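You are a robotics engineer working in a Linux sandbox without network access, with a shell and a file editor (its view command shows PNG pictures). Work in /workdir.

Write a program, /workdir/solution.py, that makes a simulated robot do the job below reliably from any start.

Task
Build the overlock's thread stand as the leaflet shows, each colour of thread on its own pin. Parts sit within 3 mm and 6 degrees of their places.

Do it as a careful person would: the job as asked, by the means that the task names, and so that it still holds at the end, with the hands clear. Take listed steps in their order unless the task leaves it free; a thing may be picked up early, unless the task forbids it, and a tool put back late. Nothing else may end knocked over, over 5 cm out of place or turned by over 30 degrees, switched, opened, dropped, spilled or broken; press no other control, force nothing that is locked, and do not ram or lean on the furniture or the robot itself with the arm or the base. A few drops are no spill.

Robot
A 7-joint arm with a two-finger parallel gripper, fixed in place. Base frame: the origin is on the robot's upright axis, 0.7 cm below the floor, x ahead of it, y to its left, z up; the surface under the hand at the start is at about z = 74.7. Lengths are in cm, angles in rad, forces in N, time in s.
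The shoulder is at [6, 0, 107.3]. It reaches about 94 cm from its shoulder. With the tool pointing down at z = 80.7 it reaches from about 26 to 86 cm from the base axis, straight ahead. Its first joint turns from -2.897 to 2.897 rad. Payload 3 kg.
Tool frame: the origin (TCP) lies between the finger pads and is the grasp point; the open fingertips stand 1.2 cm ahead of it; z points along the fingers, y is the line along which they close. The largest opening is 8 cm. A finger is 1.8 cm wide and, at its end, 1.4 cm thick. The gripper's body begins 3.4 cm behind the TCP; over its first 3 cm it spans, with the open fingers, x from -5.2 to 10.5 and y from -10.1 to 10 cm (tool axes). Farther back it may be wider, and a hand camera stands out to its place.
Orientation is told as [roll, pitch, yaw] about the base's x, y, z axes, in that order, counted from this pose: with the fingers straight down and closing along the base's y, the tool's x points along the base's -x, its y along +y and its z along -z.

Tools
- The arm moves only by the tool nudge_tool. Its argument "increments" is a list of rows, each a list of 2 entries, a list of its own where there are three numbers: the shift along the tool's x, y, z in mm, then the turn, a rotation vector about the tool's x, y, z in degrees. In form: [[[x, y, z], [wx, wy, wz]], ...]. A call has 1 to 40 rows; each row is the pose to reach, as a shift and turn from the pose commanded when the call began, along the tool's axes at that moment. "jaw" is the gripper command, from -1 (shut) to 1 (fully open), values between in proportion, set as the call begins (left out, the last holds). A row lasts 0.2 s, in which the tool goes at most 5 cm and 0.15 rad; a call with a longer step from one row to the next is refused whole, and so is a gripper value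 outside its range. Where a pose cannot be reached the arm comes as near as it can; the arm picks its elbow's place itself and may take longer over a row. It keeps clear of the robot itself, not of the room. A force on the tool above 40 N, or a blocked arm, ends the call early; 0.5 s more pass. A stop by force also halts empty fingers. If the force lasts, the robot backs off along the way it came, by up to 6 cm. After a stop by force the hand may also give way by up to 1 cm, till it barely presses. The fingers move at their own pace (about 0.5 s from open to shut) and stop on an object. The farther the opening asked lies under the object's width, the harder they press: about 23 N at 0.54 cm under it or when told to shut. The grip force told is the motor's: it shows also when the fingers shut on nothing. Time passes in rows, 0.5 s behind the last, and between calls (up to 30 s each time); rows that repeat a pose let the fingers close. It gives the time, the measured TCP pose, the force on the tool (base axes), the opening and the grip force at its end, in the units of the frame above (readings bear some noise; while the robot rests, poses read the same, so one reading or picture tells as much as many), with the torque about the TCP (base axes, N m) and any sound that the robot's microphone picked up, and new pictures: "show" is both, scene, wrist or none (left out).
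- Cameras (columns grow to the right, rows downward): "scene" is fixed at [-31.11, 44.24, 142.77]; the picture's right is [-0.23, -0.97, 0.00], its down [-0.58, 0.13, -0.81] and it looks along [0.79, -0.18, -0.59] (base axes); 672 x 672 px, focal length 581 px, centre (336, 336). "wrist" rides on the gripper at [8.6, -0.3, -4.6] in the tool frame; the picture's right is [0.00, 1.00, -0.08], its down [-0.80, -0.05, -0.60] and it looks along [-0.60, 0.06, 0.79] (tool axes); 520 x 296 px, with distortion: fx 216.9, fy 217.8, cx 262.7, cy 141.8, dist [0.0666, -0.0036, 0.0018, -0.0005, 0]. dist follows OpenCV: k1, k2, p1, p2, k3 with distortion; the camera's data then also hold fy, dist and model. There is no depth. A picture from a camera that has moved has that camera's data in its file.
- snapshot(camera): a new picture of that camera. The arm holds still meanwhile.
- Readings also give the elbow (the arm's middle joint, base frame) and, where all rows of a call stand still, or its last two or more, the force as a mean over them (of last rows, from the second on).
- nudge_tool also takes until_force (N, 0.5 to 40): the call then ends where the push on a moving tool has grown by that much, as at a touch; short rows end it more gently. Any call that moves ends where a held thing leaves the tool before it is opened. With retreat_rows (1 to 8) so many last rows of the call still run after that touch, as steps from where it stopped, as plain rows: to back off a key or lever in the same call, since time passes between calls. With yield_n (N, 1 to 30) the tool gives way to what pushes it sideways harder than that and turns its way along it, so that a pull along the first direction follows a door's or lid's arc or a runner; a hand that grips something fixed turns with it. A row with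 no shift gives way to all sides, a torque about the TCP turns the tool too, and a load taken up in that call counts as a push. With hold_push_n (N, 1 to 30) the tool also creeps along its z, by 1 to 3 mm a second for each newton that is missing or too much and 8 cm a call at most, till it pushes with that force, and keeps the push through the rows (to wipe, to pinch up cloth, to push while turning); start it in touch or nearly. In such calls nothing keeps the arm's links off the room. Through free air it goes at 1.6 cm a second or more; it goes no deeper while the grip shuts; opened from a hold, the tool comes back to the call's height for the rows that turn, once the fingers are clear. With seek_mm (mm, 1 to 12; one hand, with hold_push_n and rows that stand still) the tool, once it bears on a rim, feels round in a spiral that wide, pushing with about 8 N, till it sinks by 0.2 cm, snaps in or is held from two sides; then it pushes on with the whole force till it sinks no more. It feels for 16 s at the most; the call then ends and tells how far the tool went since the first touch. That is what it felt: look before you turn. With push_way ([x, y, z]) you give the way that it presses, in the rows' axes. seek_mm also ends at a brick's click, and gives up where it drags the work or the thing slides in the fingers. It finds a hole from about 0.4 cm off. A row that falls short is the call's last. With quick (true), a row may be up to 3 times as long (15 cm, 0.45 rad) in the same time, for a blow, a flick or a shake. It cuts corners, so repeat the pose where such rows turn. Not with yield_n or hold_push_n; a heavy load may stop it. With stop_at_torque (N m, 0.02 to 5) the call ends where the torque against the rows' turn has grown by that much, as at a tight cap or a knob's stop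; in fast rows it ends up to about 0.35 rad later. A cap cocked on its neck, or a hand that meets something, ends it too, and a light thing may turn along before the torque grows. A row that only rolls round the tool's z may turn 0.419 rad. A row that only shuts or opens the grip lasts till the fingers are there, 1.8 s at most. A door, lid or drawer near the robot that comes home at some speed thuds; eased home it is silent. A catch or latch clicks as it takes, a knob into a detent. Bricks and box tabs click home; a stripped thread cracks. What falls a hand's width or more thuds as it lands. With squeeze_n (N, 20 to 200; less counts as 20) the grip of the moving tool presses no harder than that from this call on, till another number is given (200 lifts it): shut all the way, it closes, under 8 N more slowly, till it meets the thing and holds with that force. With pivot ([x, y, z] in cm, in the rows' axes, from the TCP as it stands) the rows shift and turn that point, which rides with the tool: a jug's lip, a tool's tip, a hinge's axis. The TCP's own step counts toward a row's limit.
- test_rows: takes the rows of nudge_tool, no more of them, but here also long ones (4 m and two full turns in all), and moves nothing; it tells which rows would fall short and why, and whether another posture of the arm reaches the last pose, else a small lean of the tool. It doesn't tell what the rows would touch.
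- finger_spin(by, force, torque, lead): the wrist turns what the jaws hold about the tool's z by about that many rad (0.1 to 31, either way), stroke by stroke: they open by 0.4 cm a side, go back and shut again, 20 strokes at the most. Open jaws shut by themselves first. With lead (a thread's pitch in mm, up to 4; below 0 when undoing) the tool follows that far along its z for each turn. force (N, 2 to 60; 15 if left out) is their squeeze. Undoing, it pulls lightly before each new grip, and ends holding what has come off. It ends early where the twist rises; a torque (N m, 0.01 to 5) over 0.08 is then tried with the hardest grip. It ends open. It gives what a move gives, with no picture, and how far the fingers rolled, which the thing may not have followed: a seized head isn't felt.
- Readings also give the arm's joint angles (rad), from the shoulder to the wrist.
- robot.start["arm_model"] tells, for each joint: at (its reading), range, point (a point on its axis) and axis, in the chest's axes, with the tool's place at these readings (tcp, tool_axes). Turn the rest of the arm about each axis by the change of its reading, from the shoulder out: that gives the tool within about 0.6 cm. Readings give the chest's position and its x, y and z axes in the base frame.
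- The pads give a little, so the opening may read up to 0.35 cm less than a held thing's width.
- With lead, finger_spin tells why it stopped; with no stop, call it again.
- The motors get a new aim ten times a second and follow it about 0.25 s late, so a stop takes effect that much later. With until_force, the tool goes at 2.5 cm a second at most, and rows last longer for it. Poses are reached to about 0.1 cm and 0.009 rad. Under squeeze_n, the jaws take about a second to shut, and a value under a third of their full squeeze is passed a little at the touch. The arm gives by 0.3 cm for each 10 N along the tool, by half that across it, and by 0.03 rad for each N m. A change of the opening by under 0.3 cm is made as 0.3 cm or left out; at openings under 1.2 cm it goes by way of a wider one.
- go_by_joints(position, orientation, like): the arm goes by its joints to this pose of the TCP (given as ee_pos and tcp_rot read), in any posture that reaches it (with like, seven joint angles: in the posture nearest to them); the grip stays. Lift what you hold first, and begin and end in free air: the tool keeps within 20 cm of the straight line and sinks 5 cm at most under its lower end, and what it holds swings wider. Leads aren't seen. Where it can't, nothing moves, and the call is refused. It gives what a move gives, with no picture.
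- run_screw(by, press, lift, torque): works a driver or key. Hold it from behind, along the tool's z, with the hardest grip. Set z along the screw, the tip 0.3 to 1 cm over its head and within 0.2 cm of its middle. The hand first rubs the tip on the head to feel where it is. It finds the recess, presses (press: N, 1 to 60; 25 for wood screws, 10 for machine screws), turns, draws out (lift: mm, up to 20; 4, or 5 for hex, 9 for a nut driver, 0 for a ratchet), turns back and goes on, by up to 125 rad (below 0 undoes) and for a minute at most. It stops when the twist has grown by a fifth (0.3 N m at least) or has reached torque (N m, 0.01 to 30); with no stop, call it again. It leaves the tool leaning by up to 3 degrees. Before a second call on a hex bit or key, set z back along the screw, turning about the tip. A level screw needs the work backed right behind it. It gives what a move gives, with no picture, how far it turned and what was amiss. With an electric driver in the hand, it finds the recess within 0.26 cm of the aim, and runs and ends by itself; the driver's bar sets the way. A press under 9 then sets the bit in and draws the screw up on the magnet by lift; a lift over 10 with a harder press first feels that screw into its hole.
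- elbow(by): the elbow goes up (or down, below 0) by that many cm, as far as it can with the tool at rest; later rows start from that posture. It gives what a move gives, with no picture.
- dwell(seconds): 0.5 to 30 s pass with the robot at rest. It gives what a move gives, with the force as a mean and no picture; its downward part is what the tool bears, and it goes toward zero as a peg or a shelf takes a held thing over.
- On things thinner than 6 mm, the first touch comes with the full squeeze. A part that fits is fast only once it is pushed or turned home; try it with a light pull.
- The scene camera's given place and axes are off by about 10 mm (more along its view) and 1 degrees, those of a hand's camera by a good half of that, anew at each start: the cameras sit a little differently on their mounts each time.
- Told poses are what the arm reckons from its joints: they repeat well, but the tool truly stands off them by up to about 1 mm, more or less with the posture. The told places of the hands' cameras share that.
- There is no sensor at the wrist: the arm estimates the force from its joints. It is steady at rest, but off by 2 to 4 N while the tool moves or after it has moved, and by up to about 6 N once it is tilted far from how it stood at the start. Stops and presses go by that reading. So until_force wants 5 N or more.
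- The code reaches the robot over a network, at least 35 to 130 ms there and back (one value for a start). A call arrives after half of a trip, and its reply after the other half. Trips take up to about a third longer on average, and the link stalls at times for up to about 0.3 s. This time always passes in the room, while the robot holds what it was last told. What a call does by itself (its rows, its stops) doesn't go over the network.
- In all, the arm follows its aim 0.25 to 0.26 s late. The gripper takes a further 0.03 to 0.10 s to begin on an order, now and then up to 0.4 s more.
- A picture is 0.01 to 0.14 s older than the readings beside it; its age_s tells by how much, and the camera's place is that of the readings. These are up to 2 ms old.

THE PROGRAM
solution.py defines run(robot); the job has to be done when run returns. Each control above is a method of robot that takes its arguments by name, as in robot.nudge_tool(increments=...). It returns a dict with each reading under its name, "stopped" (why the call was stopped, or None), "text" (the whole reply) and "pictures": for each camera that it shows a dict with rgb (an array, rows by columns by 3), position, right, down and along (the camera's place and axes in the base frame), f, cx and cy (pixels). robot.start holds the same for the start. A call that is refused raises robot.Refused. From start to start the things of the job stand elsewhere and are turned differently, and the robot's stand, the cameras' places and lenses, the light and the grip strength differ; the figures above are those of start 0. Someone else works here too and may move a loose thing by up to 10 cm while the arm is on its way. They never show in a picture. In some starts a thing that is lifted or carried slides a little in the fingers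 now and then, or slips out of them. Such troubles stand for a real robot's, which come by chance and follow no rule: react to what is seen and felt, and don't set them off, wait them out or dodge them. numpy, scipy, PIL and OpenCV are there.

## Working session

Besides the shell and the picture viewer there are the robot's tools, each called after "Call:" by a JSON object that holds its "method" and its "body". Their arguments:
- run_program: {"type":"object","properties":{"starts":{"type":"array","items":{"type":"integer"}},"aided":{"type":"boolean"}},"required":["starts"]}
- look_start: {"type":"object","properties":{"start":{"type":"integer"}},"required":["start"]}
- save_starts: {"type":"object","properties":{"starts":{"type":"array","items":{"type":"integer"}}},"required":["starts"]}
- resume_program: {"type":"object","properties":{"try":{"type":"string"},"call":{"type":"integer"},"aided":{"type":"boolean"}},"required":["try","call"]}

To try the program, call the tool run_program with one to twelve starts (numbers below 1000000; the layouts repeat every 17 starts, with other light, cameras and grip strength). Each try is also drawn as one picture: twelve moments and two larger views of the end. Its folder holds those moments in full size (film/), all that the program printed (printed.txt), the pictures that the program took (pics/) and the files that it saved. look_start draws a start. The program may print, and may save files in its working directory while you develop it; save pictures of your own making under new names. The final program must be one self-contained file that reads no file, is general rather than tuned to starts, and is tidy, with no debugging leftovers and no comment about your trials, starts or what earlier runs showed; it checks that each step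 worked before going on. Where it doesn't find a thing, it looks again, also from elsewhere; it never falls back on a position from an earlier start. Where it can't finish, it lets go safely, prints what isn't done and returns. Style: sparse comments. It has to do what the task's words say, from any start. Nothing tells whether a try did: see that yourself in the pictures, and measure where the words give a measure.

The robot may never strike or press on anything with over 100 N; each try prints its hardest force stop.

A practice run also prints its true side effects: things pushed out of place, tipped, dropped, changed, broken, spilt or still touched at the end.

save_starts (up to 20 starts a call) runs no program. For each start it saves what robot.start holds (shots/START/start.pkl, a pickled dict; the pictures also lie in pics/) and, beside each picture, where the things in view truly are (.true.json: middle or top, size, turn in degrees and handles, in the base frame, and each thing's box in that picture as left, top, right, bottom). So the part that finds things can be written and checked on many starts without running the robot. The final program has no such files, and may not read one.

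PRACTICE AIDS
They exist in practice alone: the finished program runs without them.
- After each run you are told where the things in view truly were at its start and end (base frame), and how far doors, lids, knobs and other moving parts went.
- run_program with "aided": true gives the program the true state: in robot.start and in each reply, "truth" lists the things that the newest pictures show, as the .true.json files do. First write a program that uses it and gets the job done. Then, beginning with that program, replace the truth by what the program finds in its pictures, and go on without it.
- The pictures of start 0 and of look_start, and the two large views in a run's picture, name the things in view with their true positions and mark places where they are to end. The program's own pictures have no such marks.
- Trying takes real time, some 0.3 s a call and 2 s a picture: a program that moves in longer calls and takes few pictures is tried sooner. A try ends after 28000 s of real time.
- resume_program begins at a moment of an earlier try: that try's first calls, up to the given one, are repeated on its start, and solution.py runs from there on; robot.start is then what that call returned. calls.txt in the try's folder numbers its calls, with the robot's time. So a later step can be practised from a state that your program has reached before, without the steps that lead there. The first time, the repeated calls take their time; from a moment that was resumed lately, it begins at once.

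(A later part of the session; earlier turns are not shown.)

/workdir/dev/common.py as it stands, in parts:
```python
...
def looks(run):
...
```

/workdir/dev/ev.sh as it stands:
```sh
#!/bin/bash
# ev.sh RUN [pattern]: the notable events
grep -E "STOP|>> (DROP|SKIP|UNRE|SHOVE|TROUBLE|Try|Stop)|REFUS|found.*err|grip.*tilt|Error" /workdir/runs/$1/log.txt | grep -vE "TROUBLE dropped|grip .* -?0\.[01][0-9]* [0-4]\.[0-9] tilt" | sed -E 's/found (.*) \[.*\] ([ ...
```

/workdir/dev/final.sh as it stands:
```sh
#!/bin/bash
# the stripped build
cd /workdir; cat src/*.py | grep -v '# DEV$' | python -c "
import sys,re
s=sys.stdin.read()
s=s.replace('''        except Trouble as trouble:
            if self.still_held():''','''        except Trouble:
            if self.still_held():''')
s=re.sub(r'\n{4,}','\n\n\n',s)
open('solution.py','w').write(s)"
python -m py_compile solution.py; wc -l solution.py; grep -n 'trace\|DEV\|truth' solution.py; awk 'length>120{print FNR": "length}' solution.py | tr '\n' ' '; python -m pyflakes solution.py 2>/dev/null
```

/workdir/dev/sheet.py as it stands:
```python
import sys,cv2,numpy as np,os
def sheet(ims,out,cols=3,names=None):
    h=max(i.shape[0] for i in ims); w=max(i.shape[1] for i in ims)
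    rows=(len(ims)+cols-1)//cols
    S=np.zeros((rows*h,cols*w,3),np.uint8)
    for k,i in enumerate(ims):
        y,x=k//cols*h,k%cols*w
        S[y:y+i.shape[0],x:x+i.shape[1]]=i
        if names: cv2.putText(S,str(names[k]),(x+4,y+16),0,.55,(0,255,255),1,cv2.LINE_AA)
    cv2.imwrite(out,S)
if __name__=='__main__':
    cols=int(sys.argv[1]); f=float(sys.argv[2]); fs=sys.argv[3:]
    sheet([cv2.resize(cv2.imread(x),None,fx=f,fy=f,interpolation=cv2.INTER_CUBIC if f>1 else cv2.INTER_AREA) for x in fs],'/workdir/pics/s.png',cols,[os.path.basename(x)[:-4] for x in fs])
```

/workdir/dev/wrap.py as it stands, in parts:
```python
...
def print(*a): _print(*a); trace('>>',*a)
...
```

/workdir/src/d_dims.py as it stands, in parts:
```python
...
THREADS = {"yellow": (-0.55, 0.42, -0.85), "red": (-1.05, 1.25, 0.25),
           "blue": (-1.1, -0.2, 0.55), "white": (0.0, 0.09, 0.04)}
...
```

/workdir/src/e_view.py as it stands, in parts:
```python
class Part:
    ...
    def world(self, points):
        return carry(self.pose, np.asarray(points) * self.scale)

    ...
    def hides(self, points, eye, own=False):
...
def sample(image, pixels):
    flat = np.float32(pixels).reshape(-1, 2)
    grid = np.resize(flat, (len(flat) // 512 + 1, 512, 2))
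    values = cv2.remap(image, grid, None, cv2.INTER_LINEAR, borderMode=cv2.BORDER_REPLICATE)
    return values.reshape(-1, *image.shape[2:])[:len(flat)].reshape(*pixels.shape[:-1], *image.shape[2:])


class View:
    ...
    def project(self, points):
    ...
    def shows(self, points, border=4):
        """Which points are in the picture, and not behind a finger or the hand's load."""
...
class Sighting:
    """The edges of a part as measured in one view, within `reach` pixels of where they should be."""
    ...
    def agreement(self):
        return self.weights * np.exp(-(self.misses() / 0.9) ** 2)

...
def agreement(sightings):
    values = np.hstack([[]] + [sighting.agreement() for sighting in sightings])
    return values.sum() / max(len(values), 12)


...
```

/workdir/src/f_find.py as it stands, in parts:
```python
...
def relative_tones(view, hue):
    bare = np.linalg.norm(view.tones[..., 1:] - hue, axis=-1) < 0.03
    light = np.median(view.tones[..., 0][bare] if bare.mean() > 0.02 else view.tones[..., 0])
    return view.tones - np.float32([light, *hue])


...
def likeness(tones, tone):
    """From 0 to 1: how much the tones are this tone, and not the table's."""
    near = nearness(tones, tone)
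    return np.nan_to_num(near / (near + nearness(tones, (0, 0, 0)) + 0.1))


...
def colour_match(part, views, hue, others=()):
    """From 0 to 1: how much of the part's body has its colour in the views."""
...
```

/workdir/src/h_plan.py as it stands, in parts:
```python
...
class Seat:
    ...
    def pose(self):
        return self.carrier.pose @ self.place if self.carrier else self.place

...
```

Call:
{"method": "run_program", "body": {"starts": [63,64,65,66,67,68,69,70,73,80,82,83], "aided": true}}

```text
start 63: the program ran to its end; ended at 770 s after 410 calls; force stops 0; side effects: none; picture: runs/021_start63/film.png
truly, at the start (base frame, cm): thread stand base middle [13.9, 76.4, 77.3], turned 148.0 degrees; cone dish middle [3.7, 58.4, 73.9], turned -43.0 degrees; cone adapter middle [22.7, 39.0, 75.3], turned -16.0 degrees; overlock cone middle [39.5, 62.9, 77.9], turned 86.0 degrees; cone dish middle [-5.9, 80.3, 73.9], turned 50.0 degrees; cone adapter middle [6.9, 68.0, 75.3], turned 49.0 degrees; overlock cone middle [61.4, 52.1, 77.9], turned 22.0 degrees; cone dish middle [-7.4, 58.1, 73.9], turned 91.0 degrees; cone adapter middle [14.0, 43.7, 75.3], turned 159.0 degrees; overlock cone middle [38.3, 55.0, 77.9], turned 28.0 degrees; cone dish middle [-2.7, 71.5, 73.9], turned -153.0 degrees; cone adapter middle [21.7, 47.8, 75.3], turned 14.0 degrees; overlock cone middle [63.8, 33.9, 77.9], turned -115.0 degrees; square mast middle [49.5, 49.8, 84.0], turned 55.0 degrees; thread guide arm middle [23.2, 57.8, 74.4], turned -40.0 degrees
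truly, at the end (base frame, cm): thread stand base middle [13.9, 76.4, 77.3], turned 148.0 degrees; cone dish middle [24.0, 72.1, 75.2], turned -45.0 degrees; overlock cone middle [24.0, 72.1, 79.5], turned -96.0 degrees; cone dish middle [5.7, 83.6, 75.2], turned 108.0 degrees; overlock cone middle [17.8, 75.9, 79.5], turned 154.0 degrees; cone dish middle [17.9, 76.0, 75.2], turned 88.0 degrees; overlock cone middle [11.8, 79.8, 79.5], turned -140.0 degrees; cone dish middle [11.8, 79.8, 75.2], turned -155.0 degrees; overlock cone middle [5.7, 83.7, 79.5], turned -73.0 degrees; square mast middle [12.2, 73.5, 84.6], turned -122.0 degrees; thread guide arm middle [13.7, 75.9, 93.1], turned 148.0 degrees
The leaflet shows: yellow, red, blue, white
The dish is not where it should be.
The thread stand is built.

start 64: the program ran to its end; ended at 939 s after 472 calls; force stops 0; side effects: none; picture: runs/021_start64/film.png
truly, at the start (base frame, cm): thread stand base middle [59.5, 35.4, 78.1], turned -58.0 degrees; cone dish middle [31.1, 44.4, 74.1], turned -141.0 degrees; cone adapter middle [27.2, 38.1, 75.7], turned 81.0 degrees; overlock cone middle [67.3, 7.5, 78.7], turned -166.0 degrees; cone dish middle [19.5, 43.8, 74.1], turned -64.0 degrees; cone adapter middle [37.1, 16.4, 75.7], turned 167.0 degrees; overlock cone middle [59.6, 14.5, 78.7], turned -59.0 degrees; cone dish middle [26.1, 58.0, 74.1], turned 30.0 degrees; cone adapter middle [26.3, 29.2, 75.7], turned -145.0 degrees; overlock cone middle [45.8, 12.8, 78.7], turned 90.0 degrees; cone dish middle [47.1, 61.1, 74.1], turned -150.0 degrees; cone adapter middle [61.4, -1.4, 75.7], turned 180.0 degrees; overlock cone middle [86.0, 9.7, 78.7], turned -146.0 degrees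; square mast middle [72.7, 16.6, 85.9], turned -53.0 degrees; thread guide arm middle [46.5, 28.9, 74.6], turned -40.0 degrees
truly, at the end (base frame, cm): thread stand base middle [59.5, 35.4, 78.1], turned -58.0 degrees; cone dish middle [60.0, 30.8, 75.6], turned -139.0 degrees; cone adapter middle [60.0, 30.7, 77.7], turned -123.0 degrees; overlock cone middle [51.2, 45.1, 80.6], turned -149.0 degrees; cone dish middle [51.1, 45.1, 75.6], turned -62.0 degrees; overlock cone middle [55.6, 38.0, 80.6], turned 0.0 degrees; cone dish middle [55.6, 37.9, 75.6], turned 32.0 degrees; cone adapter middle [55.6, 37.9, 77.7], turned 123.0 degrees; overlock cone middle [59.9, 30.8, 80.6], turned -133.0 degrees; cone dish middle [64.4, 23.6, 75.6], turned 91.0 degrees; overlock cone middle [64.5, 23.6, 80.6], turned 111.0 degrees; square mast middle [62.8, 37.5, 86.5], turned -58.0 degrees; thread guide arm middle [60.0, 35.8, 96.5], turned -58.0 degrees
The leaflet shows: yellow, blue, red, white
The dish has slipped out.
The dish is not where it should be.
The white cone has slipped out.
The white cone is not where it should be.
The thread stand is built.

start 65: the program ran to its end; ended at 577 s after 291 calls; force stops 0; side effects: stand adapter on the floor; picture: runs/021_start65/film.png
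truly, at the start (base frame, cm): thread stand base middle [37.1, 58.9, 78.7], turned 160.0 degrees; cone dish middle [14.3, 59.0, 75.0], turned 137.0 degrees; cone adapter middle [27.1, 30.9, 76.5], turned 111.0 degrees; overlock cone middle [74.8, 49.2, 79.2], turned -77.0 degrees; cone dish middle [6.9, 53.5, 75.0], turned 47.0 degrees; cone adapter middle [44.6, 28.0, 76.5], turned -153.0 degrees; overlock cone middle [57.6, 14.6, 79.2], turned 153.0 degrees; cone dish middle [15.1, 68.5, 75.0], turned 179.0 degrees; cone adapter middle [58.6, 37.1, 76.5], turned 84.0 degrees; overlock cone middle [75.5, 37.3, 79.2], turned 173.0 degrees; cone dish middle [16.7, 46.6, 75.0], turned -51.0 degrees; cone adapter middle [53.3, 47.2, 76.5], turned 100.0 degrees; overlock cone middle [57.6, 22.6, 79.2], turned 57.0 degrees; square mast middle [64.2, 52.3, 85.7], turned 117.0 degrees; thread guide arm middle [40.0, 43.2, 75.5], turned -24.0 degrees
truly, at the end (base frame, cm): thread stand base middle [37.1, 58.9, 78.7], turned 160.0 degrees; cone dish middle [34.1, 62.0, 76.4], turned 132.0 degrees; cone adapter middle [51.5, 51.3, 1.8], turned -135.0 degrees; overlock cone middle [74.8, 49.2, 79.2], turned -77.0 degrees; cone dish middle [41.3, 59.4, 76.4], turned 42.0 degrees; cone adapter middle [48.5, 56.7, 78.3], turned -69.0 degrees; overlock cone middle [57.6, 14.6, 79.2], turned 153.0 degrees; cone dish middle [26.9, 64.7, 76.4], turned 176.0 degrees; cone adapter middle [41.3, 59.4, 78.3], turned 79.0 degrees; overlock cone middle [75.5, 37.3, 79.2], turned 173.0 degrees; cone dish middle [48.5, 56.7, 76.4], turned -57.0 degrees; cone adapter middle [34.2, 62.1, 78.3], turned 95.0 degrees; overlock cone middle [57.6, 22.6, 79.2], turned 57.0 degrees; square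 mast middle [64.2, 52.3, 85.7], turned 117.0 degrees; thread guide arm middle [40.0, 43.2, 75.5], turned -24.0 degrees; leaflet middle [36.4, 81.5, 88.3], turned -30.0 degrees
The leaflet shows: yellow, red, blue, white
The adapter has slipped out.
The adapter is not where it should be.
Stopped, as the adapter can't be reached. Not done: adapters, cones, mast, guide arm.

start 66: the program ran to its end; ended at 2478 s after 991 calls; force stops 0; side effects: none; picture: runs/021_start66/film.png
truly, at the start (base frame, cm): thread stand base middle [52.6, 59.8, 77.5], turned -25.0 degrees; cone dish middle [23.9, 75.4, 74.1], turned 177.0 degrees; cone adapter middle [31.6, 48.3, 75.5], turned 45.0 degrees; overlock cone middle [49.7, 31.0, 78.0], turned -56.0 degrees; cone dish middle [28.2, 64.5, 74.1], turned -165.0 degrees; cone adapter middle [59.9, 37.8, 75.5], turned -147.0 degrees; overlock cone middle [81.2, 44.2, 78.0], turned -46.0 degrees; cone dish middle [21.7, 54.6, 74.1], turned -25.0 degrees; cone adapter middle [50.0, 18.4, 75.5], turned 146.0 degrees; overlock cone middle [59.4, 28.1, 78.0], turned 57.0 degrees; cone dish middle [24.5, 40.3, 74.1], turned 90.0 degrees; cone adapter middle [59.3, 13.7, 75.5], turned 37.0 degrees; overlock cone middle [36.1, 41.7, 78.0], turned 99.0 degrees; square mast middle [66.2, 32.4, 84.2], turned 120.0 degrees; thread guide arm middle [46.6, 48.6, 74.5], turned -29.0 degrees
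truly, at the end (base frame, cm): thread stand base middle [52.6, 59.8, 77.5], turned -25.0 degrees; cone dish middle [61.8, 53.6, 75.4], turned -102.0 degrees; cone adapter middle [55.2, 56.7, 77.1], turned 65.0 degrees; overlock cone middle [49.7, 31.0, 78.0], turned -56.0 degrees; cone dish middle [55.2, 56.7, 75.4], turned -159.0 degrees; cone adapter middle [61.8, 53.6, 77.1], turned 68.0 degrees; overlock cone middle [81.2, 44.2, 78.0], turned -46.0 degrees; cone dish middle [48.6, 59.7, 75.4], turned -20.0 degrees; cone adapter middle [42.0, 62.7, 77.1], turned 151.0 degrees; overlock cone middle [59.4, 28.1, 78.0], turned 57.0 degrees; cone dish middle [42.0, 62.7, 75.4], turned 95.0 degrees; cone adapter middle [48.6, 59.7, 77.1], turned 104.0 degrees; overlock cone middle [36.1, 41.7, 78.0], turned 99.0 degrees; square mast middle [66.2, 32.4, 84.2], turned 120.0 degrees; thread guide arm middle [46.6, 48.6, 74.5], turned -29.0 degrees; leaflet middle [85.8, 63.9, 86.0], turned 142.0 degrees
The leaflet shows: yellow, blue, red, white
The blue cone is not where it should be.
The blue cone is not where it should be.
The blue cone is not where it should be.
The blue cone is not where it should be.
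The blue cone is not where it should be.
The blue cone is not where it should be.
The blue cone is not where it should be.
The blue cone is not where it should be.
The blue cone is not where it should be.
The blue cone is not where it should be.
The blue cone is not where it should be.
The blue cone is not where it should be.
The blue cone is not where it should be.
The blue cone is not where it should be.
The blue cone is not where it should be.
The blue cone is not where it should be.
The blue cone is not where it should be.
The blue cone is not where it should be.
The blue cone is not where it should be.
The blue cone is not where it should be.
The blue cone is not where it should be.
The blue cone is not where it should be.
The blue cone is not where it should be.
The blue cone is not where it should be.
The blue cone is not where it should be.
The blue cone is not where it should be.
The blue cone is not where it should be.
The blue cone is not where it should be.
The blue cone is not where it should be.
The blue cone is not where it should be.
The blue cone is not where it should be.
The blue cone is not where it should be.
The blue cone is not where it should be.
The blue cone is not where it should be.
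The blue cone is not where it should be.
The blue cone is not where it should be.
The blue cone is not where it should be.
Stopped, as it took too many tries. Not done: cones, mast, guide arm.

start 67: the program ran to its end; ended at 777 s after 398 calls; force stops 0; side effects: none; picture: runs/021_start67/film.png
truly, at the start (base frame, cm): thread stand base middle [58.6, 35.9, 77.6], turned -52.0 degrees; cone dish middle [23.3, 29.3, 73.6], turned 90.0 degrees; cone adapter middle [45.5, 51.4, 75.3], turned -45.0 degrees; overlock cone middle [71.6, -2.6, 78.2], turned 128.0 degrees; cone dish middle [35.1, 41.1, 73.6], turned 158.0 degrees; cone adapter middle [28.5, 48.1, 75.3], turned -15.0 degrees; overlock cone middle [79.4, 27.4, 78.2], turned 71.0 degrees; cone dish middle [38.5, 52.6, 73.6], turned -76.0 degrees; cone adapter middle [59.9, 9.2, 75.3], turned 66.0 degrees; overlock cone middle [48.9, 11.0, 78.2], turned 51.0 degrees; cone dish middle [32.4, 60.0, 73.6], turned -64.0 degrees; cone adapter middle [40.5, 23.1, 75.3], turned 21.0 degrees; overlock cone middle [87.3, 3.0, 78.2], turned 113.0 degrees; square mast middle [76.3, 10.7, 85.3], turned -56.0 degrees; thread guide arm middle [46.6, 27.9, 74.2], turned -48.0 degrees
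truly, at the end (base frame, cm): thread stand base middle [58.6, 35.9, 77.6], turned -52.0 degrees; cone dish middle [49.2, 44.6, 75.1], turned 157.0 degrees; overlock cone middle [49.2, 44.6, 80.1], turned 121.0 degrees; cone dish middle [59.5, 31.4, 75.1], turned 151.0 degrees; overlock cone middle [54.4, 38.1, 80.1], turned 109.0 degrees; cone dish middle [64.7, 24.8, 75.1], turned -113.0 degrees; overlock cone middle [59.6, 31.4, 80.1], turned 44.0 degrees; cone dish middle [54.4, 38.0, 75.1], turned -71.0 degrees; overlock cone middle [64.8, 24.8, 80.1], turned 166.0 degrees; square mast middle [61.6, 38.4, 86.0], turned -52.0 degrees; thread guide arm middle [59.0, 36.3, 95.9], turned -52.0 degrees
The leaflet shows: yellow, red, blue, white
The thread stand is built.

start 68: the program ran to its end; ended at 756 s after 398 calls; force stops 0; side effects: none; picture: runs/021_start68/film.png
truly, at the start (base frame, cm): thread stand base middle [63.0, 27.9, 78.6], turned -46.0 degrees; cone dish middle [34.7, 29.8, 75.2], turned 115.0 degrees; cone adapter middle [16.3, 41.1, 76.6], turned -134.0 degrees; overlock cone middle [82.5, 3.6, 79.2], turned 83.0 degrees; cone dish middle [28.3, 55.0, 75.2], turned -166.0 degrees; cone adapter middle [51.5, -7.1, 76.6], turned 103.0 degrees; overlock cone middle [45.3, 9.0, 79.2], turned -38.0 degrees; cone dish middle [39.5, 52.9, 75.2], turned 40.0 degrees; cone adapter middle [31.3, 18.3, 76.6], turned -42.0 degrees; overlock cone middle [73.9, -7.4, 79.2], turned -157.0 degrees; cone dish middle [24.8, 41.2, 75.2], turned 122.0 degrees; cone adapter middle [40.3, 42.9, 76.6], turned 16.0 degrees; overlock cone middle [60.7, 1.7, 79.2], turned -70.0 degrees; square mast middle [73.8, 8.0, 85.4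], turned 31.0 degrees; thread guide arm middle [53.4, 20.3, 75.6], turned -33.0 degrees
truly, at the end (base frame, cm): thread stand base middle [63.0, 27.9, 78.6], turned -46.0 degrees; cone dish middle [54.2, 34.5, 76.5], turned 114.0 degrees; overlock cone middle [54.2, 34.5, 80.8], turned -113.0 degrees; cone dish middle [64.3, 24.1, 76.5], turned -167.0 degrees; overlock cone middle [59.3, 29.2, 80.8], turned -39.0 degrees; cone dish middle [69.4, 18.8, 76.5], turned -51.0 degrees; overlock cone middle [64.3, 24.1, 80.8], turned -128.0 degrees; cone dish middle [59.3, 29.3, 76.5], turned 121.0 degrees; overlock cone middle [69.6, 18.7, 80.8], turned -161.0 degrees; square mast middle [65.4, 30.3, 85.9], turned -46.0 degrees; thread guide arm middle [63.4, 28.3, 94.6], turned -46.0 degrees
The leaflet shows: yellow, blue, red, white
The thread stand is built.

start 69: the program ran to its end; ended at 946 s after 483 calls; force stops 0; side effects: none; picture: runs/021_start69/film.png
truly, at the start (base frame, cm): thread stand base middle [52.6, 58.7, 79.4], turned -44.0 degrees; cone dish middle [21.6, 43.7, 75.4], turned 23.0 degrees; cone adapter middle [58.7, 38.4, 77.0], turned 172.0 degrees; overlock cone middle [71.5, 59.4, 80.0], turned 97.0 degrees; cone dish middle [33.4, 72.4, 75.4], turned -14.0 degrees; cone adapter middle [39.9, 32.9, 77.0], turned -155.0 degrees; overlock cone middle [44.9, 27.7, 80.0], turned -87.0 degrees; cone dish middle [30.9, 39.6, 75.4], turned 95.0 degrees; cone adapter middle [26.5, 50.1, 77.0], turned 28.0 degrees; overlock cone middle [68.2, 34.6, 80.0], turned -144.0 degrees; cone dish middle [19.9, 62.4, 75.4], turned 178.0 degrees; cone adapter middle [79.5, 25.2, 77.0], turned -52.0 degrees; overlock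 cone middle [58.5, 14.6, 80.0], turned -92.0 degrees; square mast middle [77.1, 43.3, 87.2], turned -151.0 degrees; thread guide arm middle [43.6, 49.7, 76.0], turned -36.0 degrees
truly, at the end (base frame, cm): thread stand base middle [52.6, 58.7, 79.4], turned -44.0 degrees; cone dish middle [54.3, 54.3, 76.9], turned -161.0 degrees; overlock cone middle [42.1, 66.1, 82.0], turned 99.0 degrees; cone dish middle [60.3, 48.4, 76.9], turned -14.0 degrees; overlock cone middle [48.2, 60.2, 82.0], turned 33.0 degrees; cone dish middle [42.1, 66.0, 76.9], turned 96.0 degrees; overlock cone middle [54.3, 54.3, 82.0], turned -126.0 degrees; cone dish middle [48.2, 60.2, 76.9], turned 180.0 degrees; overlock cone middle [60.3, 48.4, 82.0], turned 149.0 degrees; square mast middle [55.4, 61.4, 87.9], turned -134.0 degrees; thread guide arm middle [53.1, 59.1, 97.9], turned -44.0 degrees
The leaflet shows: yellow, blue, red, white
The dish has slipped out.
The dish is not where it should be.
The adapter is not where it should be.
The thread stand is built.

start 70: the program ran to its end; ended at 814 s after 422 calls; force stops 0; side effects: none; picture: runs/021_start70/film.png
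truly, at the start (base frame, cm): thread stand base middle [79.0, -6.9, 78.0], turned -86.0 degrees; cone dish middle [53.4, -26.8, 74.4], turned -180.0 degrees; cone adapter middle [77.5, 12.3, 75.9], turned -168.0 degrees; overlock cone middle [79.1, -44.8, 78.6], turned 144.0 degrees; cone dish middle [77.0, 19.1, 74.4], turned 76.0 degrees; cone adapter middle [49.2, -36.8, 75.9], turned 113.0 degrees; overlock cone middle [57.0, -50.7, 78.6], turned -109.0 degrees; cone dish middle [57.1, 20.7, 74.4], turned -88.0 degrees; cone adapter middle [56.9, -6.8, 75.9], turned -61.0 degrees; overlock cone middle [58.2, -36.5, 78.6], turned -81.0 degrees; cone dish middle [54.9, 9.1, 74.4], turned 161.0 degrees; cone adapter middle [85.6, -27.6, 75.9], turned 159.0 degrees; overlock cone middle [45.1, -42.3, 78.6], turned -141.0 degrees; square mast middle [65.0, -31.3, 85.1], turned 107.0 degrees; thread guide arm middle [64.0, -7.0, 74.9], turned -104.0 degrees; mast block middle [65.0, -31.3, 75.3], turned -73.0 degrees
truly, at the end (base frame, cm): thread stand base middle [79.0, -6.9, 78.0], turned -86.0 degrees; cone dish middle [76.9, -3.3, 75.8], turned -176.0 degrees; overlock cone middle [76.3, 4.3, 80.3], turned 89.0 degrees; cone dish middle [78.0, -18.5, 75.8], turned 20.0 degrees; overlock cone middle [76.8, -3.1, 80.3], turned -104.0 degrees; cone dish middle [77.4, -10.9, 75.8], turned -83.0 degrees; overlock cone middle [77.5, -10.9, 80.3], turned -77.0 degrees; cone dish middle [76.2, 4.4, 75.8], turned 165.0 degrees; overlock cone middle [78.1, -18.3, 80.3], turned -77.0 degrees; square mast middle [82.5, -6.6, 85.7], turned 94.0 degrees; thread guide arm middle [79.5, -6.9, 94.7], turned -86.0 degrees
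The leaflet shows: yellow, red, blue, white
The thread stand is built.

start 73: the program ran to its end; ended at 1549 s after 865 calls; force stops 0; side effects: none; picture: runs/021_start73/film.png
truly, at the start (base frame, cm): thread stand base middle [70.2, 29.4, 78.0], turned -65.0 degrees; cone dish middle [51.1, 40.7, 74.2], turned 66.0 degrees; cone adapter middle [41.1, 52.8, 75.7], turned 165.0 degrees; overlock cone middle [86.3, -16.3, 78.6], turned -124.0 degrees; cone dish middle [34.9, 40.3, 74.2], turned -36.0 degrees; cone adapter middle [32.1, 51.3, 75.7], turned 90.0 degrees; overlock cone middle [43.3, 18.4, 78.6], turned -30.0 degrees; cone dish middle [40.2, 25.7, 74.2], turned 6.0 degrees; cone adapter middle [70.8, -0.1, 75.7], turned -26.0 degrees; overlock cone middle [90.4, 7.8, 78.6], turned 59.0 degrees; cone dish middle [54.9, 55.6, 74.2], turned -50.0 degrees; cone adapter middle [50.3, 32.4, 75.7], turned 17.0 degrees; overlock cone middle [58.5, 0.0, 78.6], turned 113.0 degrees; square mast middle [80.1, 5.3, 85.6], turned 142.0 degrees; thread guide arm middle [61.6, 17.0, 74.7], turned -38.0 degrees
truly, at the end (base frame, cm): thread stand base middle [70.3, 29.4, 78.0], turned -65.0 degrees; cone dish middle [66.7, 32.3, 75.6], turned 62.0 degrees; cone adapter middle [70.2, 24.9, 77.6], turned 160.0 degrees; overlock cone middle [86.3, -16.3, 78.6], turned -124.0 degrees; cone dish middle [63.3, 39.7, 75.6], turned -42.0 degrees; cone adapter middle [66.8, 32.2, 77.6], turned 86.0 degrees; overlock cone middle [43.3, 18.4, 78.6], turned -30.0 degrees; cone dish middle [73.7, 17.5, 75.6], turned 2.0 degrees; cone adapter middle [86.1, -4.7, 75.0], turned -114.0 degrees; overlock cone middle [90.4, 7.8, 78.6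], turned 59.0 degrees; cone dish middle [70.2, 24.9, 75.6], turned -55.0 degrees; cone adapter middle [63.2, 39.6, 77.6], turned 13.0 degrees; overlock cone middle [58.5, 0.0, 78.6], turned 113.0 degrees; square mast middle [69.1, -13.8, 84.7], turned 78.0 degrees; thread guide arm middle [61.6, 17.0, 74.7], turned -38.0 degrees
The leaflet shows: yellow, blue, red, white
The adapter has slipped out.
The adapter is not where it should be.
The mast has slipped out.
The mast is not where it should be.
The mast has slipped out.
Stopped, as it took too many tries. Not done: adapters, cones, mast, guide arm.

start 80: the program ran to its end; ended at 1018 s after 514 calls; force stops 0; side effects: none; picture: runs/021_start80/film.png
truly, at the start (base frame, cm): thread stand base middle [13.9, 76.4, 77.3], turned 148.0 degrees; cone dish middle [3.7, 58.4, 73.9], turned -43.0 degrees; cone adapter middle [22.7, 39.0, 75.3], turned -16.0 degrees; overlock cone middle [39.5, 62.9, 77.9], turned 86.0 degrees; cone dish middle [-5.9, 80.3, 73.9], turned 50.0 degrees; cone adapter middle [6.9, 68.0, 75.3], turned 49.0 degrees; overlock cone middle [61.4, 52.1, 77.9], turned 22.0 degrees; cone dish middle [-7.4, 58.1, 73.9], turned 91.0 degrees; cone adapter middle [14.0, 43.7, 75.3], turned 159.0 degrees; overlock cone middle [38.3, 55.0, 77.9], turned 28.0 degrees; cone dish middle [-2.7, 71.5, 73.9], turned -153.0 degrees; cone adapter middle [21.7, 47.8, 75.3], turned 14.0 degrees; overlock cone middle [63.8, 33.9, 77.9], turned -115.0 degrees; square mast middle [49.5, 49.8, 84.0], turned 55.0 degrees; thread guide arm middle [23.2, 57.8, 74.4], turned -40.0 degrees; mast block middle [49.5, 49.8, 74.8], turned -26.0 degrees
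truly, at the end (base frame, cm): thread stand base middle [13.9, 76.4, 77.3], turned 148.0 degrees; cone dish middle [24.0, 72.1, 75.2], turned -46.0 degrees; overlock cone middle [23.9, 72.0, 79.5], turned -100.0 degrees; cone dish middle [5.7, 83.7, 75.2], turned 111.0 degrees; overlock cone middle [17.8, 75.9, 79.5], turned 19.0 degrees; cone dish middle [17.9, 75.9, 75.2], turned 88.0 degrees; overlock cone middle [11.7, 79.8, 79.5], turned -140.0 degrees; cone dish middle [11.8, 79.8, 75.2], turned -155.0 degrees; overlock cone middle [5.7, 83.7, 79.5], turned -73.0 degrees; square mast middle [12.1, 73.5, 84.6], turned 58.0 degrees; thread guide arm middle [13.6, 75.9, 93.1], turned 148.0 degrees
The leaflet shows: yellow, red, blue, white
Trying again, as the guide arm won't go onto its place.
The thread stand is built.

start 82: the program ran to its end; ended at 783 s after 415 calls; force stops 0; side effects: none; picture: runs/021_start82/film.png
truly, at the start (base frame, cm): thread stand base middle [37.0, 59.0, 78.7], turned 160.0 degrees; cone dish middle [14.3, 59.0, 75.0], turned 137.0 degrees; cone adapter middle [27.1, 30.9, 76.5], turned 111.0 degrees; overlock cone middle [74.7, 49.3, 79.2], turned -77.0 degrees; cone dish middle [6.9, 53.5, 75.0], turned 47.0 degrees; cone adapter middle [44.5, 28.1, 76.5], turned -153.0 degrees; overlock cone middle [57.6, 14.6, 79.2], turned 153.0 degrees; cone dish middle [15.1, 68.5, 75.0], turned 179.0 degrees; cone adapter middle [58.6, 37.2, 76.5], turned 84.0 degrees; overlock cone middle [75.4, 37.4, 79.2], turned 173.0 degrees; cone dish middle [16.7, 46.7, 75.0], turned -51.0 degrees; cone adapter middle [53.3, 47.2, 76.5], turned 100.0 degrees; overlock cone middle [57.6, 22.6, 79.2], turned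 57.0 degrees; square mast middle [64.2, 52.4, 85.7], turned 117.0 degrees; thread guide arm middle [40.0, 43.2, 75.5], turned -24.0 degrees
truly, at the end (base frame, cm): thread stand base middle [37.0, 59.0, 78.7], turned 160.0 degrees; cone dish middle [34.1, 62.0, 76.4], turned 132.0 degrees; overlock cone middle [48.4, 56.6, 81.0], turned -68.0 degrees; cone dish middle [41.3, 59.4, 76.4], turned 42.0 degrees; overlock cone middle [41.3, 59.4, 81.0], turned -138.0 degrees; cone dish middle [27.0, 64.7, 76.4], turned 173.0 degrees; overlock cone middle [34.1, 62.0, 81.0], turned 107.0 degrees; cone dish middle [48.5, 56.7, 76.4], turned -57.0 degrees; overlock cone middle [26.9, 64.7, 81.0], turned 97.0 degrees; square mast middle [35.8, 55.6, 86.3], turned 70.0 degrees; thread guide arm middle [36.9, 58.4, 95.4], turned 160.0 degrees; leaflet middle [36.4, 81.5, 88.3], turned -30.0 degrees
The leaflet shows: yellow, red, blue, white
The guide arm has slipped out.
The guide arm is not where it should be.
The thread stand is built.

start 83: the program ran to its end; ended at 2318 s after 978 calls; force stops 0; side effects: none; picture: runs/021_start83/film.png
truly, at the start (base frame, cm): thread stand base middle [52.6, 59.8, 77.5], turned -25.0 degrees; cone dish middle [23.9, 75.4, 74.1], turned 177.0 degrees; cone adapter middle [31.6, 48.3, 75.5], turned 45.0 degrees; overlock cone middle [49.7, 31.0, 78.0], turned -56.0 degrees; cone dish middle [28.2, 64.5, 74.1], turned -165.0 degrees; cone adapter middle [59.9, 37.8, 75.5], turned -147.0 degrees; overlock cone middle [81.2, 44.2, 78.0], turned -46.0 degrees; cone dish middle [21.7, 54.6, 74.1], turned -25.0 degrees; cone adapter middle [50.0, 18.4, 75.5], turned 146.0 degrees; overlock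 cone middle [59.4, 28.1, 78.0], turned 57.0 degrees; cone dish middle [24.5, 40.3, 74.1], turned 90.0 degrees; cone adapter middle [59.3, 13.7, 75.5], turned 37.0 degrees; overlock cone middle [36.1, 41.7, 78.0], turned 99.0 degrees; square mast middle [66.2, 32.4, 84.2], turned 120.0 degrees; thread guide arm middle [46.6, 48.6, 74.5], turned -29.0 degrees
truly, at the end (base frame, cm): thread stand base middle [52.6, 59.8, 77.5], turned -25.0 degrees; cone dish middle [61.8, 53.6, 75.4], turned -106.0 degrees; cone adapter middle [55.2, 56.6, 77.1], turned 152.0 degrees; overlock cone middle [49.7, 31.0, 78.0], turned -56.0 degrees; cone dish middle [55.2, 56.7, 75.4], turned -154.0 degrees; cone adapter middle [61.8, 53.6, 77.1], turned 67.0 degrees; overlock cone middle [81.2, 44.2, 78.0], turned -46.0 degrees; cone dish middle [48.6, 59.7, 75.4], turned -20.0 degrees; cone adapter middle [42.0, 62.7, 77.1], turned 152.0 degrees; overlock cone middle [59.4, 28.1, 78.0], turned 57.0 degrees; cone dish middle [42.0, 62.7, 75.4], turned 95.0 degrees; cone adapter middle [48.5, 59.7, 77.1], turned 132.0 degrees; overlock cone middle [36.1, 41.7, 78.0], turned 99.0 degrees; square mast middle [66.2, 32.4, 84.2], turned 120.0 degrees; thread guide arm middle [46.6, 48.6, 74.5], turned -29.0 degrees; leaflet middle [85.8, 63.9, 86.0], turned 142.0 degrees
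The leaflet shows: yellow, blue, red, white
The adapter has slipped out.
The adapter is not where it should be.
The blue cone is not where it should be.
The blue cone is not where it should be.
The blue cone is not where it should be.
The blue cone is not where it should be.
The blue cone is not where it should be.
The blue cone is not where it should be.
The blue cone is not where it should be.
The blue cone is not where it should be.
The blue cone is not where it should be.
The blue cone is not where it should be.
The blue cone is not where it should be.
The blue cone is not where it should be.
The blue cone is not where it should be.
The blue cone is not where it should be.
The blue cone is not where it should be.
The blue cone is not where it should be.
The blue cone is not where it should be.
The blue cone is not where it should be.
The blue cone is not where it should be.
The blue cone is not where it should be.
The blue cone is not where it should be.
The blue cone is not where it should be.
The blue cone is not where it should be.
The blue cone is not where it should be.
The blue cone is not where it should be.
The blue cone is not where it should be.
The blue cone is not where it should be.
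The blue cone is not where it should be.
The blue cone is not where it should be.
The blue cone is not where it should be.
The blue cone is not where it should be.
The blue cone is not where it should be.
The blue cone is not where it should be.
The blue cone is not where it should be.
The blue cone is not where it should be.
The blue cone is not where it should be.
Stopped, as it took too many tries. Not done: cones, mast, guide arm.
```

```bash
cd /workdir; dev/final.sh >/dev/null; grep -n "blue cone" runs/021_start66/log.txt | head -14 | cut -c1-170; echo; tail -22 runs/021_start65/log.txt | cut -c1-190; echo; dev/ev.sh 021_start73 | head -30; cat dev/lk.py dev/calls.py
```

```text
94:262 seen blue cone 0.18 [0.   0.01] | err [0.05 0.   0.01] tilt 0.0/0
95:266 seen blue cone 0.12 [ 0.02 -0.  ] | err [ 0.07 -0.01  0.01] tilt 0.0/0
96:270 seen blue cone 0.13 [0.01 0.  ] | err [ 0.06 -0.01  0.01] tilt 0.0/0
97:270 >> The blue cone is not where it should be.
98:277 found blue cone [81.27 44.21 78.01] 0.82 9 | err [0.07 0.01 0.01] tilt 0.0/0
101:282 seen blue cone 0.16 [ 0.   -0.02] | err [ 0.07 -0.01  0.01] tilt 0.0/0
102:286 seen blue cone 0.12 [-0.01 -0.03] | err [ 0.06 -0.02  0.01] tilt 0.0/0
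103:290 seen blue cone 0.13 [-0.01 -0.02] | err [ 0.06 -0.01  0.01] tilt 0.0/0
104:290 >> The blue cone is not where it should be.
105:297 found blue cone [81.26 44.2  78.01] 0.82 9 | err [0.06 0.   0.01] tilt 0.0/0
108:302 seen blue cone 0.18 [ 0.03 -0.01] | err [ 0.09 -0.01  0.01] tilt 0.0/0
109:306 seen blue cone 0.12 [-0.02 -0.01] | err [ 0.04 -0.01  0.01] tilt 0.0/0
110:310 seen blue cone 0.12 [ 0.02 -0.01] | err [ 0.08 -0.    0.01] tilt 0.0/0
111:310 >> The blue cone is not where it should be.

252 grip adapter -0.02 3.3 tilt 0
257 hold adapter 0.61 0.61 46  0 | err [ 0.15  0.05 -0.05] tilt 0.1/0
257 seen base 0.52 [-0.01 -0.03] | err [ 0.03  0.12 -0.15] tilt 0.0/0 yaw -0.5
259 hold adapter 0.69 0.69 44  0 | err [0.13 0.06 0.02] tilt 0.1/0
260 enter adapter 0.02 [-0.3 -1.1  0.7] [0. 0. 0.]
263 hold adapter 0.55 0.55 27  0 | err [ 0.14  0.08 -0.  ] tilt 0.1/0
263 down adapter -0.0 [0.06 0.09 0.05] 0.006 [1.  0.2 0.7]
263 seen base 0.48 [ 0.03 -0.01] | err [ 0.06  0.11 -0.15] tilt 0.0/0 yaw -0.2
267 seen adapter 0.74 [-0.01  0.06] | err [ 0.06  0.05 -0.15] tilt 0.0/0
272 seen adapter 0.78 [-0.08  0.02] | err [ 0.09  0.09 -0.12] tilt 0.0/0
272 seen guide arm 0.88 [0.01 0.  ] | err [ 0.08  0.12 -0.11] tilt 0.0/0 yaw -0.2
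275 grip adapter -0.07 3.6 tilt 0
280 hold adapter 0.7 0.7 46  0 | err [ 0.12  0.14 -0.  ] tilt 0.3/0
280 seen base 0.69 [0.03 0.07] | err [ 0.06  0.19 -0.15] tilt 0.0/0 yaw -0.4
282 hold adapter 0.76 0.76 43  0 | err [ 0.09  0.06 -0.  ] tilt 0.3/0
283 enter adapter 0.02 [ 0.6 -2.4  0.9] [0. 0. 0.]
286 hold adapter 0.67 0.67 28  0 | err [0.   0.08 0.01] tilt 0.2/0
286 down adapter 0.0 [0.02 0.04 0.06] 0.005 [ 0.4 -1.7 -0.5]
286 seen base 0.62 [-0.06 -0.07] | err [ 0.    0.12 -0.15] tilt 0.0/0 yaw -0.4
290 seen adapter 0.87 [0.02 0.05] | err [ 0.01  0.09 -0.15] tilt 0.0/0
290 >> Stopped, as the adapter can't be reached. Not done: adapters, cones, mast, guide arm.
291 real 648 cpu 111

233 STOP stopped in row 5: the held thing left the tool; the commanded pose is now the measured one
233 >> TROUBLE the arm was held up
244 found adapter 0.65 ok tilt 94.0/94
261 found adapter 0.72 ok tilt 94.0/94
270 STOP stopped in row 7: the held thing left the tool; the commanded pose is now the measured one
270 >> TROUBLE the arm was held up
644 STOP stopped in row 1: the held thing left the tool; the commanded pose is now the measured one
644 >> TROUBLE the grip was lost
864 >> Stopped, as it took too many tries. Not done: adapters, cones, mast, guide arm.
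# lk.py RUN:call[:x,y,z] ... -> pics/s.png with the believed parts drawn
from common import *
ims=[];names=[];cache={}
for a in sys.argv[1:]:
    r,i,*roi=a.split(':'); r=r.replace('_','_start')
    if r not in cache: cache[r]={k.i:k for k in looks(r)}
    for j in map(int,i.split(',')):
        k=cache[r][j]
        ims.append(draw(k.view,k.parts+([k.held] if k.held else []),4,(eval(roi[0]),320)) if roi else draw(k.view,k.parts+([k.held] if k.held else []),1.5)); names.append(f'{r} {j}')
sheet(ims,'/workdir/pics/s.png',4 if ims[0].shape[1]<400 else 2,names)
import sys,pickle,numpy as np
np.set_printoptions(precision=2,suppress=True,linewidth=200)
st,L=pickle.load(open(f'/workdir/runs/{sys.argv[1]}/log.pkl','rb'))
for i in range(int(sys.argv[2])-1,min(len(L),int(sys.argv[3]))):
    n,k,o=L[i]; k=dict(k)
    if 'increments' in k: r=np.array(k.pop('increments')); k['rows']=f"{len(r)}x{r[-1].ravel().round(1)}"
    k={a:(np.round(b,2).tolist() if isinstance(b,(list,float)) else b) for a,b in k.items()}
    print(i+1,n[:5],k)
    if isinstance(o,str): print('    REFUSED',o)
    else: print('    ->',np.array(o['ee_pos']),np.array(o['tcp_rot']),'q',np.array(o['joint angles']),'F',o['wrist_force'],'w',o['gripper_width'],o.get('stopped') or '', o['text'].split('\n')[0][:200] if len(sys.argv)>4 else '')
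```

```bash
cd /workdir/dev; python lk.py 021_66:262,266,270,277; cat > t.py <<'E'
from common import *
for k in looks('021_start66'):
    if k.i in (262,266,270,277):
        p=[p for p in k.parts if p.colour=='blue'][0]; v=k.view
        pts=p.world(p.shape.core); pts=pts[v.shows(pts)]
        t=sample(relative_tones(v,k.s['hue']),v.project(pts))
        print(k.i,len(pts),np.median(t,0),likeness(t,THREADS['blue']).mean(),colour_match(p,[v],k.s['hue'],k.parts),[(str(o),o.hides(pts,v.eye).mean().round(2),o.pose[:3,3],o.scale) for o in k.parts if o is not p and o.hides(pts,v.eye).any()], v.eye, agreement([Sighting(p,v,k.parts,1.5)]))
E
python t.py
```

```text
262 320 [-0.704  0.119 -0.013] 0.11126995032357874 0.11126995032357874 [] [80.492 44.155 99.09 ] 0.9119416761185906
266 320 [-0.334  0.106  0.031] 0.07197258046567769 0.07197258046567769 [] [ 81.068  43.723 103.794] 0.9040548661625969
270 320 [-0.382  0.107  0.024] 0.07903790297869843 0.07903790297869843 [] [ 81.186  43.695 103.777] 0.9090895724255598
277 320 [-0.355  0.096  0.049] 0.15018543593667688 0.15018543593667688 [] [ 82.586  43.322 107.504] 0.9284411902982382
```

View /workdir/pics/s.png

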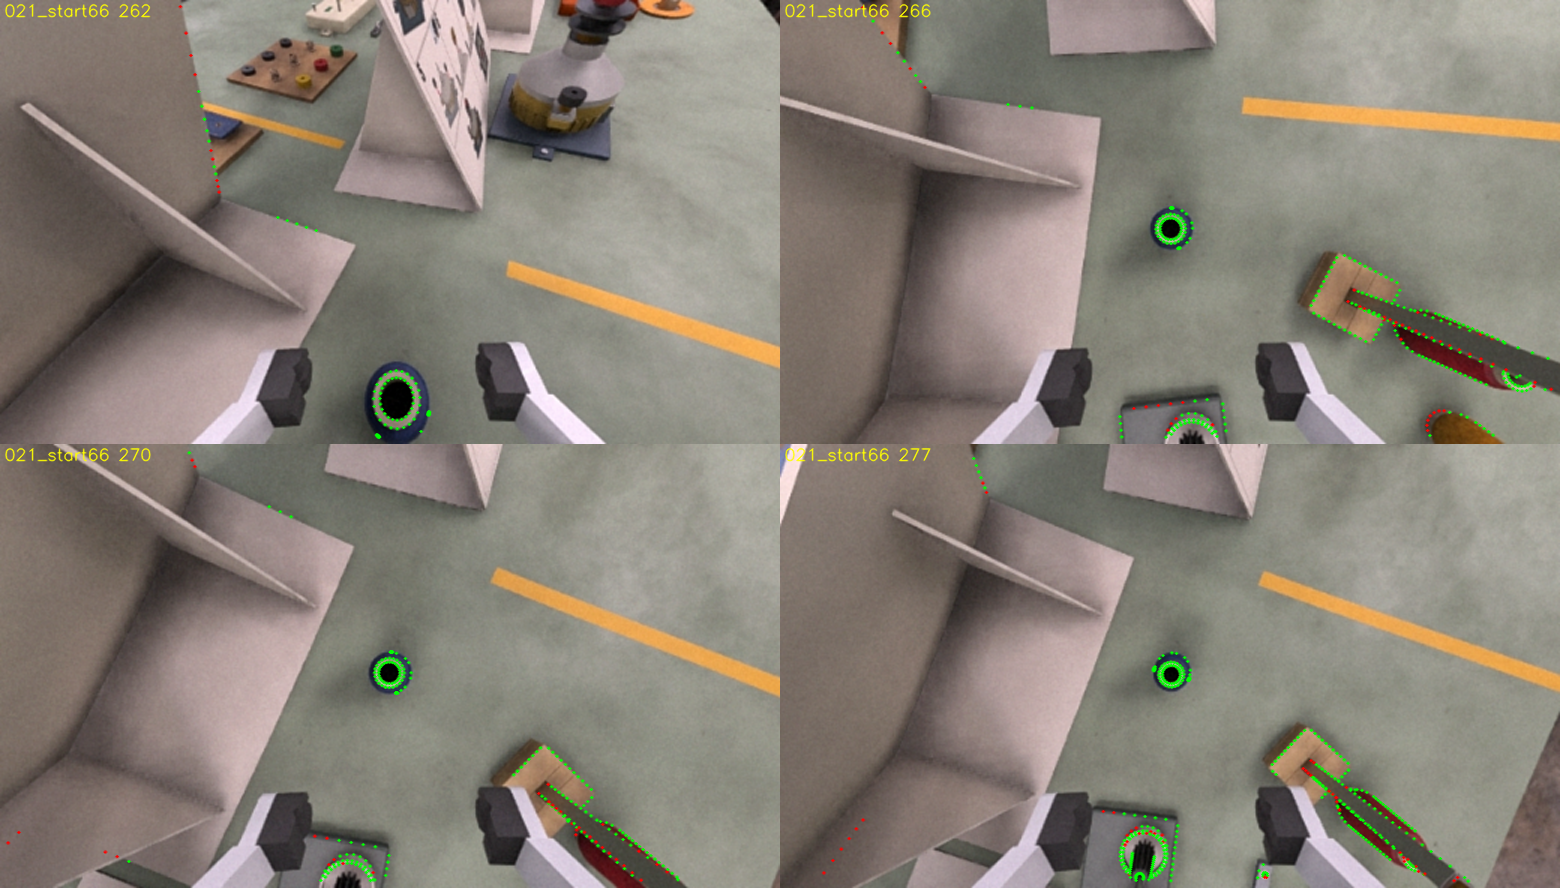

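```bash
cd /workdir; dev/ev.sh 021_start65; n=$(grep -m1 STOP runs/021_start65/log.txt | cut -d' ' -f1); python dev/calls.py 021_start65 $((n-4)) $((n+4)) | cut -c1-200; echo; sed -n '/^244 /,$p' runs/021_start73/log.txt | grep -E "grip|found|>>|down" | cut -c1-130 | head -30
```

```text
163 STOP stopped in row 9: the held thing left the tool; the commanded pose is now the measured one
163 >> TROUBLE the arm was held up
173 found adapter 0.45 err [-1.93 -0.86  0.94] tilt 36.1/0
187 found adapter 0.35 err [ 11.29 -27.68  -0.86] tilt 94.0/0
220 found adapter 0.35 err [ 43.7  -14.59  -1.19] tilt 100.3/0
220 found adapter 0.46 err [ 47.71 -10.75  -1.25] tilt 93.8/0
220 found adapter 0.46 err [ 47.71 -10.75  -1.25] tilt 93.9/0
290 >> Stopped, as the adapter can't be reached. Not done: adapters, cones, mast, guide arm.
159 nudge {'show': 'wrist', 'rows': '1x[-0. -0.  0.  0.  0.  0.]'}
    -> [27.24 30.99 86.25] [-0.    0.   -0.26] q [ 0.98 -0.06 -0.01  2.81 -0.01  0.39  1.24] F [0.9, 0.8, -1.4] w 4.78  
160 nudge {'rows': '1x[-0.2 -0.5 -0.  -0.   0.  -0. ]'}
    -> [27.24 30.99 86.25] [-0.    0.   -0.26] q [ 0.98 -0.06 -0.01  2.81 -0.01  0.39  1.24] F [1.0, 0.8, -1.4] w 4.78  
161 nudge {'until_force': 12, 'rows': '17x[ 0. -0. 80.  0. -0. -0.]'}
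    -> [27.25 30.97 78.27] [-0.    0.   -0.26] q [ 0.97  0.24 -0.    2.77  0.    0.13  1.23] F [1.7, -1.2, -1.7] w 4.78  
162 nudge {'jaw': -1.0, 'rows': '1x[-0.  0.  0.  0. -0. -0.]'}
    -> [27.25 30.96 78.28] [-0.    0.   -0.26] q [ 0.97  0.24 -0.    2.77  0.    0.13  1.23] F [1.6, -1.1, -1.7] w 2.33  
163 nudge {'rows': '9x[ -0.   0. -80.   0.  -0.  -0.]'}
    -> [27.21 30.89 85.67] [-0.    0.   -0.26] q [ 0.97 -0.04  0.    2.81 -0.    0.37  1.23] F [0.5, -0.4, -0.9] w 0.0 stopped in row 9: the held thing left the tool; the commanded pose is now the mea
164 nudge {'jaw': -1.0, 'rows': '1x[ 0.  0. -0.  0. -0.  0.]'}
    -> [27.21 30.9  85.64] [-0.    0.   -0.26] q [ 0.97 -0.04  0.    2.81 -0.    0.37  1.23] F [0.7, -0.2, -1.0] w 0.0  
165 nudge {'jaw': -0.11, 'rows': '1x[ 0.  0. -0.  0. -0.  0.]'}
    -> [27.21 30.89 85.63] [-0.    0.   -0.26] q [ 0.97 -0.04  0.    2.81 -0.    0.37  1.23] F [0.7, -0.2, -1.0] w 3.6  
166 nudge {'rows': '1x[ 0.  0. -0.  0. -0.  0.]'}
    -> [27.21 30.89 85.63] [-0.    0.   -0.26] q [ 0.97 -0.04  0.    2.81 -0.    0.37  1.23] F [0.7, -0.2, -0.9] w 3.6  
167 nudge {'rows': '1x[ 0.  -0.  -7.3  0.  -0.   0. ]'}
    -> [27.24 30.85 86.35] [-0.    0.   -0.26] q [ 0.97 -0.06  0.    2.81 -0.    0.4   1.23] F [1.5, -0.1, -1.1] w 3.6  

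244 found adapter [86.1 -4.8 74.9] 0.65 14 | err [-0.  -0.1 -0.1] tilt 94.0/94
261 found adapter [86.08 -4.81 74.96] 0.72 12 | err [-0.02 -0.11 -0.04] tilt 94.0/94
269 grip mast -0.02 0.1 tilt 0
270 >> TROUBLE the arm was held up
271 >> The mast has slipped out.
273 >> The mast is not where it should be.
287 grip mast 0.0 0.1 tilt 0
293 down mast 0 [ 0.01 -0.01 -0.06] 0.004 [-0.7 -0.1  0.7]
303 grip mast -0.02 0.1 tilt 0
309 down mast 0 [ 0.05  0.02 -0.11] 0.006 [-1.5 -0.4 -0.4]
319 grip mast -0.02 0.1 tilt 0
325 down mast 0 [ 0.03 -0.02 -0.08] 0.006 [-0.8 -0.7 -0.6]
335 grip mast -0.02 0.1 tilt 0
341 down mast 0 [-0.02 -0.02 -0.06] 0.003 [-1.4  0.3 -0.7]
351 grip mast -0.02 0.1 tilt 0
357 down mast 0 [ 0.02 -0.07 -0.07] 0.007 [-0.7  0.3 -0.3]
367 grip mast 0.0 0.1 tilt 0
373 down mast 0 [ 0.02  0.   -0.07] 0.008 [ 0.4 -0.1  0.1]
383 grip mast -0.02 0.1 tilt 0
389 down mast 0 [-0.04  0.02  0.01] 0.004 [-0.4  0.6 -0.5]
399 grip mast -0.02 0.1 tilt 0
405 down mast 0 [ 0.01  0.01 -0.08] 0.007 [-0.2  1.1 -1.3]
415 grip mast -0.02 0.1 tilt 0
421 down mast 0 [0.05 0.   0.02] 0.006 [-0.9 -0.2  1.2]
431 grip mast -0.02 0.1 tilt 0
437 down mast 0 [0.03 0.   0.05] 0.005 [-0.8 -1.   0. ]
447 grip mast 0.0 0.1 tilt 0
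453 down mast 0 [ 0.04 -0.03 -0.04] 0.005 [-0.7 -0.6  0.6]
463 grip mast -0.04 0.1 tilt 0
469 down mast 0 [-0.01 -0.01 -0.07] 0.005 [1.6 0.4 0.3]
```

```bash
cd /workdir; python - <<'E'
import glob,cv2,numpy as np
a=sorted(glob.glob('runs/021_start65/film/*')); b=sorted(glob.glob('runs/021_start73/film/*'))
print(a,b)
cv2.imwrite('pics/s.png',np.hstack([cv2.imread(f) for f in (a[0],b[-1])]))
E
```

```text
['runs/021_start65/film/00_0s.png', 'runs/021_start65/film/01_26s.png', 'runs/021_start65/film/02_56s.png', 'runs/021_start65/film/03_76s.png', 'runs/021_start65/film/04_123s.png', 'runs/021_start65/film/05_155s.png', 'runs/021_start65/film/06_192s.png', 'runs/021_start65/film/07_242s.png', 'runs/021_start65/film/08_301s.png', 'runs/021_start65/film/09_357s.png', 'runs/021_start65/film/10_469s.png', 'runs/021_start65/film/11_577s.png'] ['runs/021_start73/film/00_0s.png', 'runs/021_start73/film/01_40s.png', 'runs/021_start73/film/02_113s.png', 'runs/021_start73/film/03_159s.png', 'runs/021_start73/film/04_255s.png', 'runs/021_start73/film/05_352s.png', 'runs/021_start73/film/06_541s.png', 'runs/021_start73/film/07_745s.png', 'runs/021_start73/film/08_922s.png', 'runs/021_start73/film/09_1078s.png', 'runs/021_start73/film/10_1332s.png', 'runs/021_start73/film/11_1549s.png']
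```

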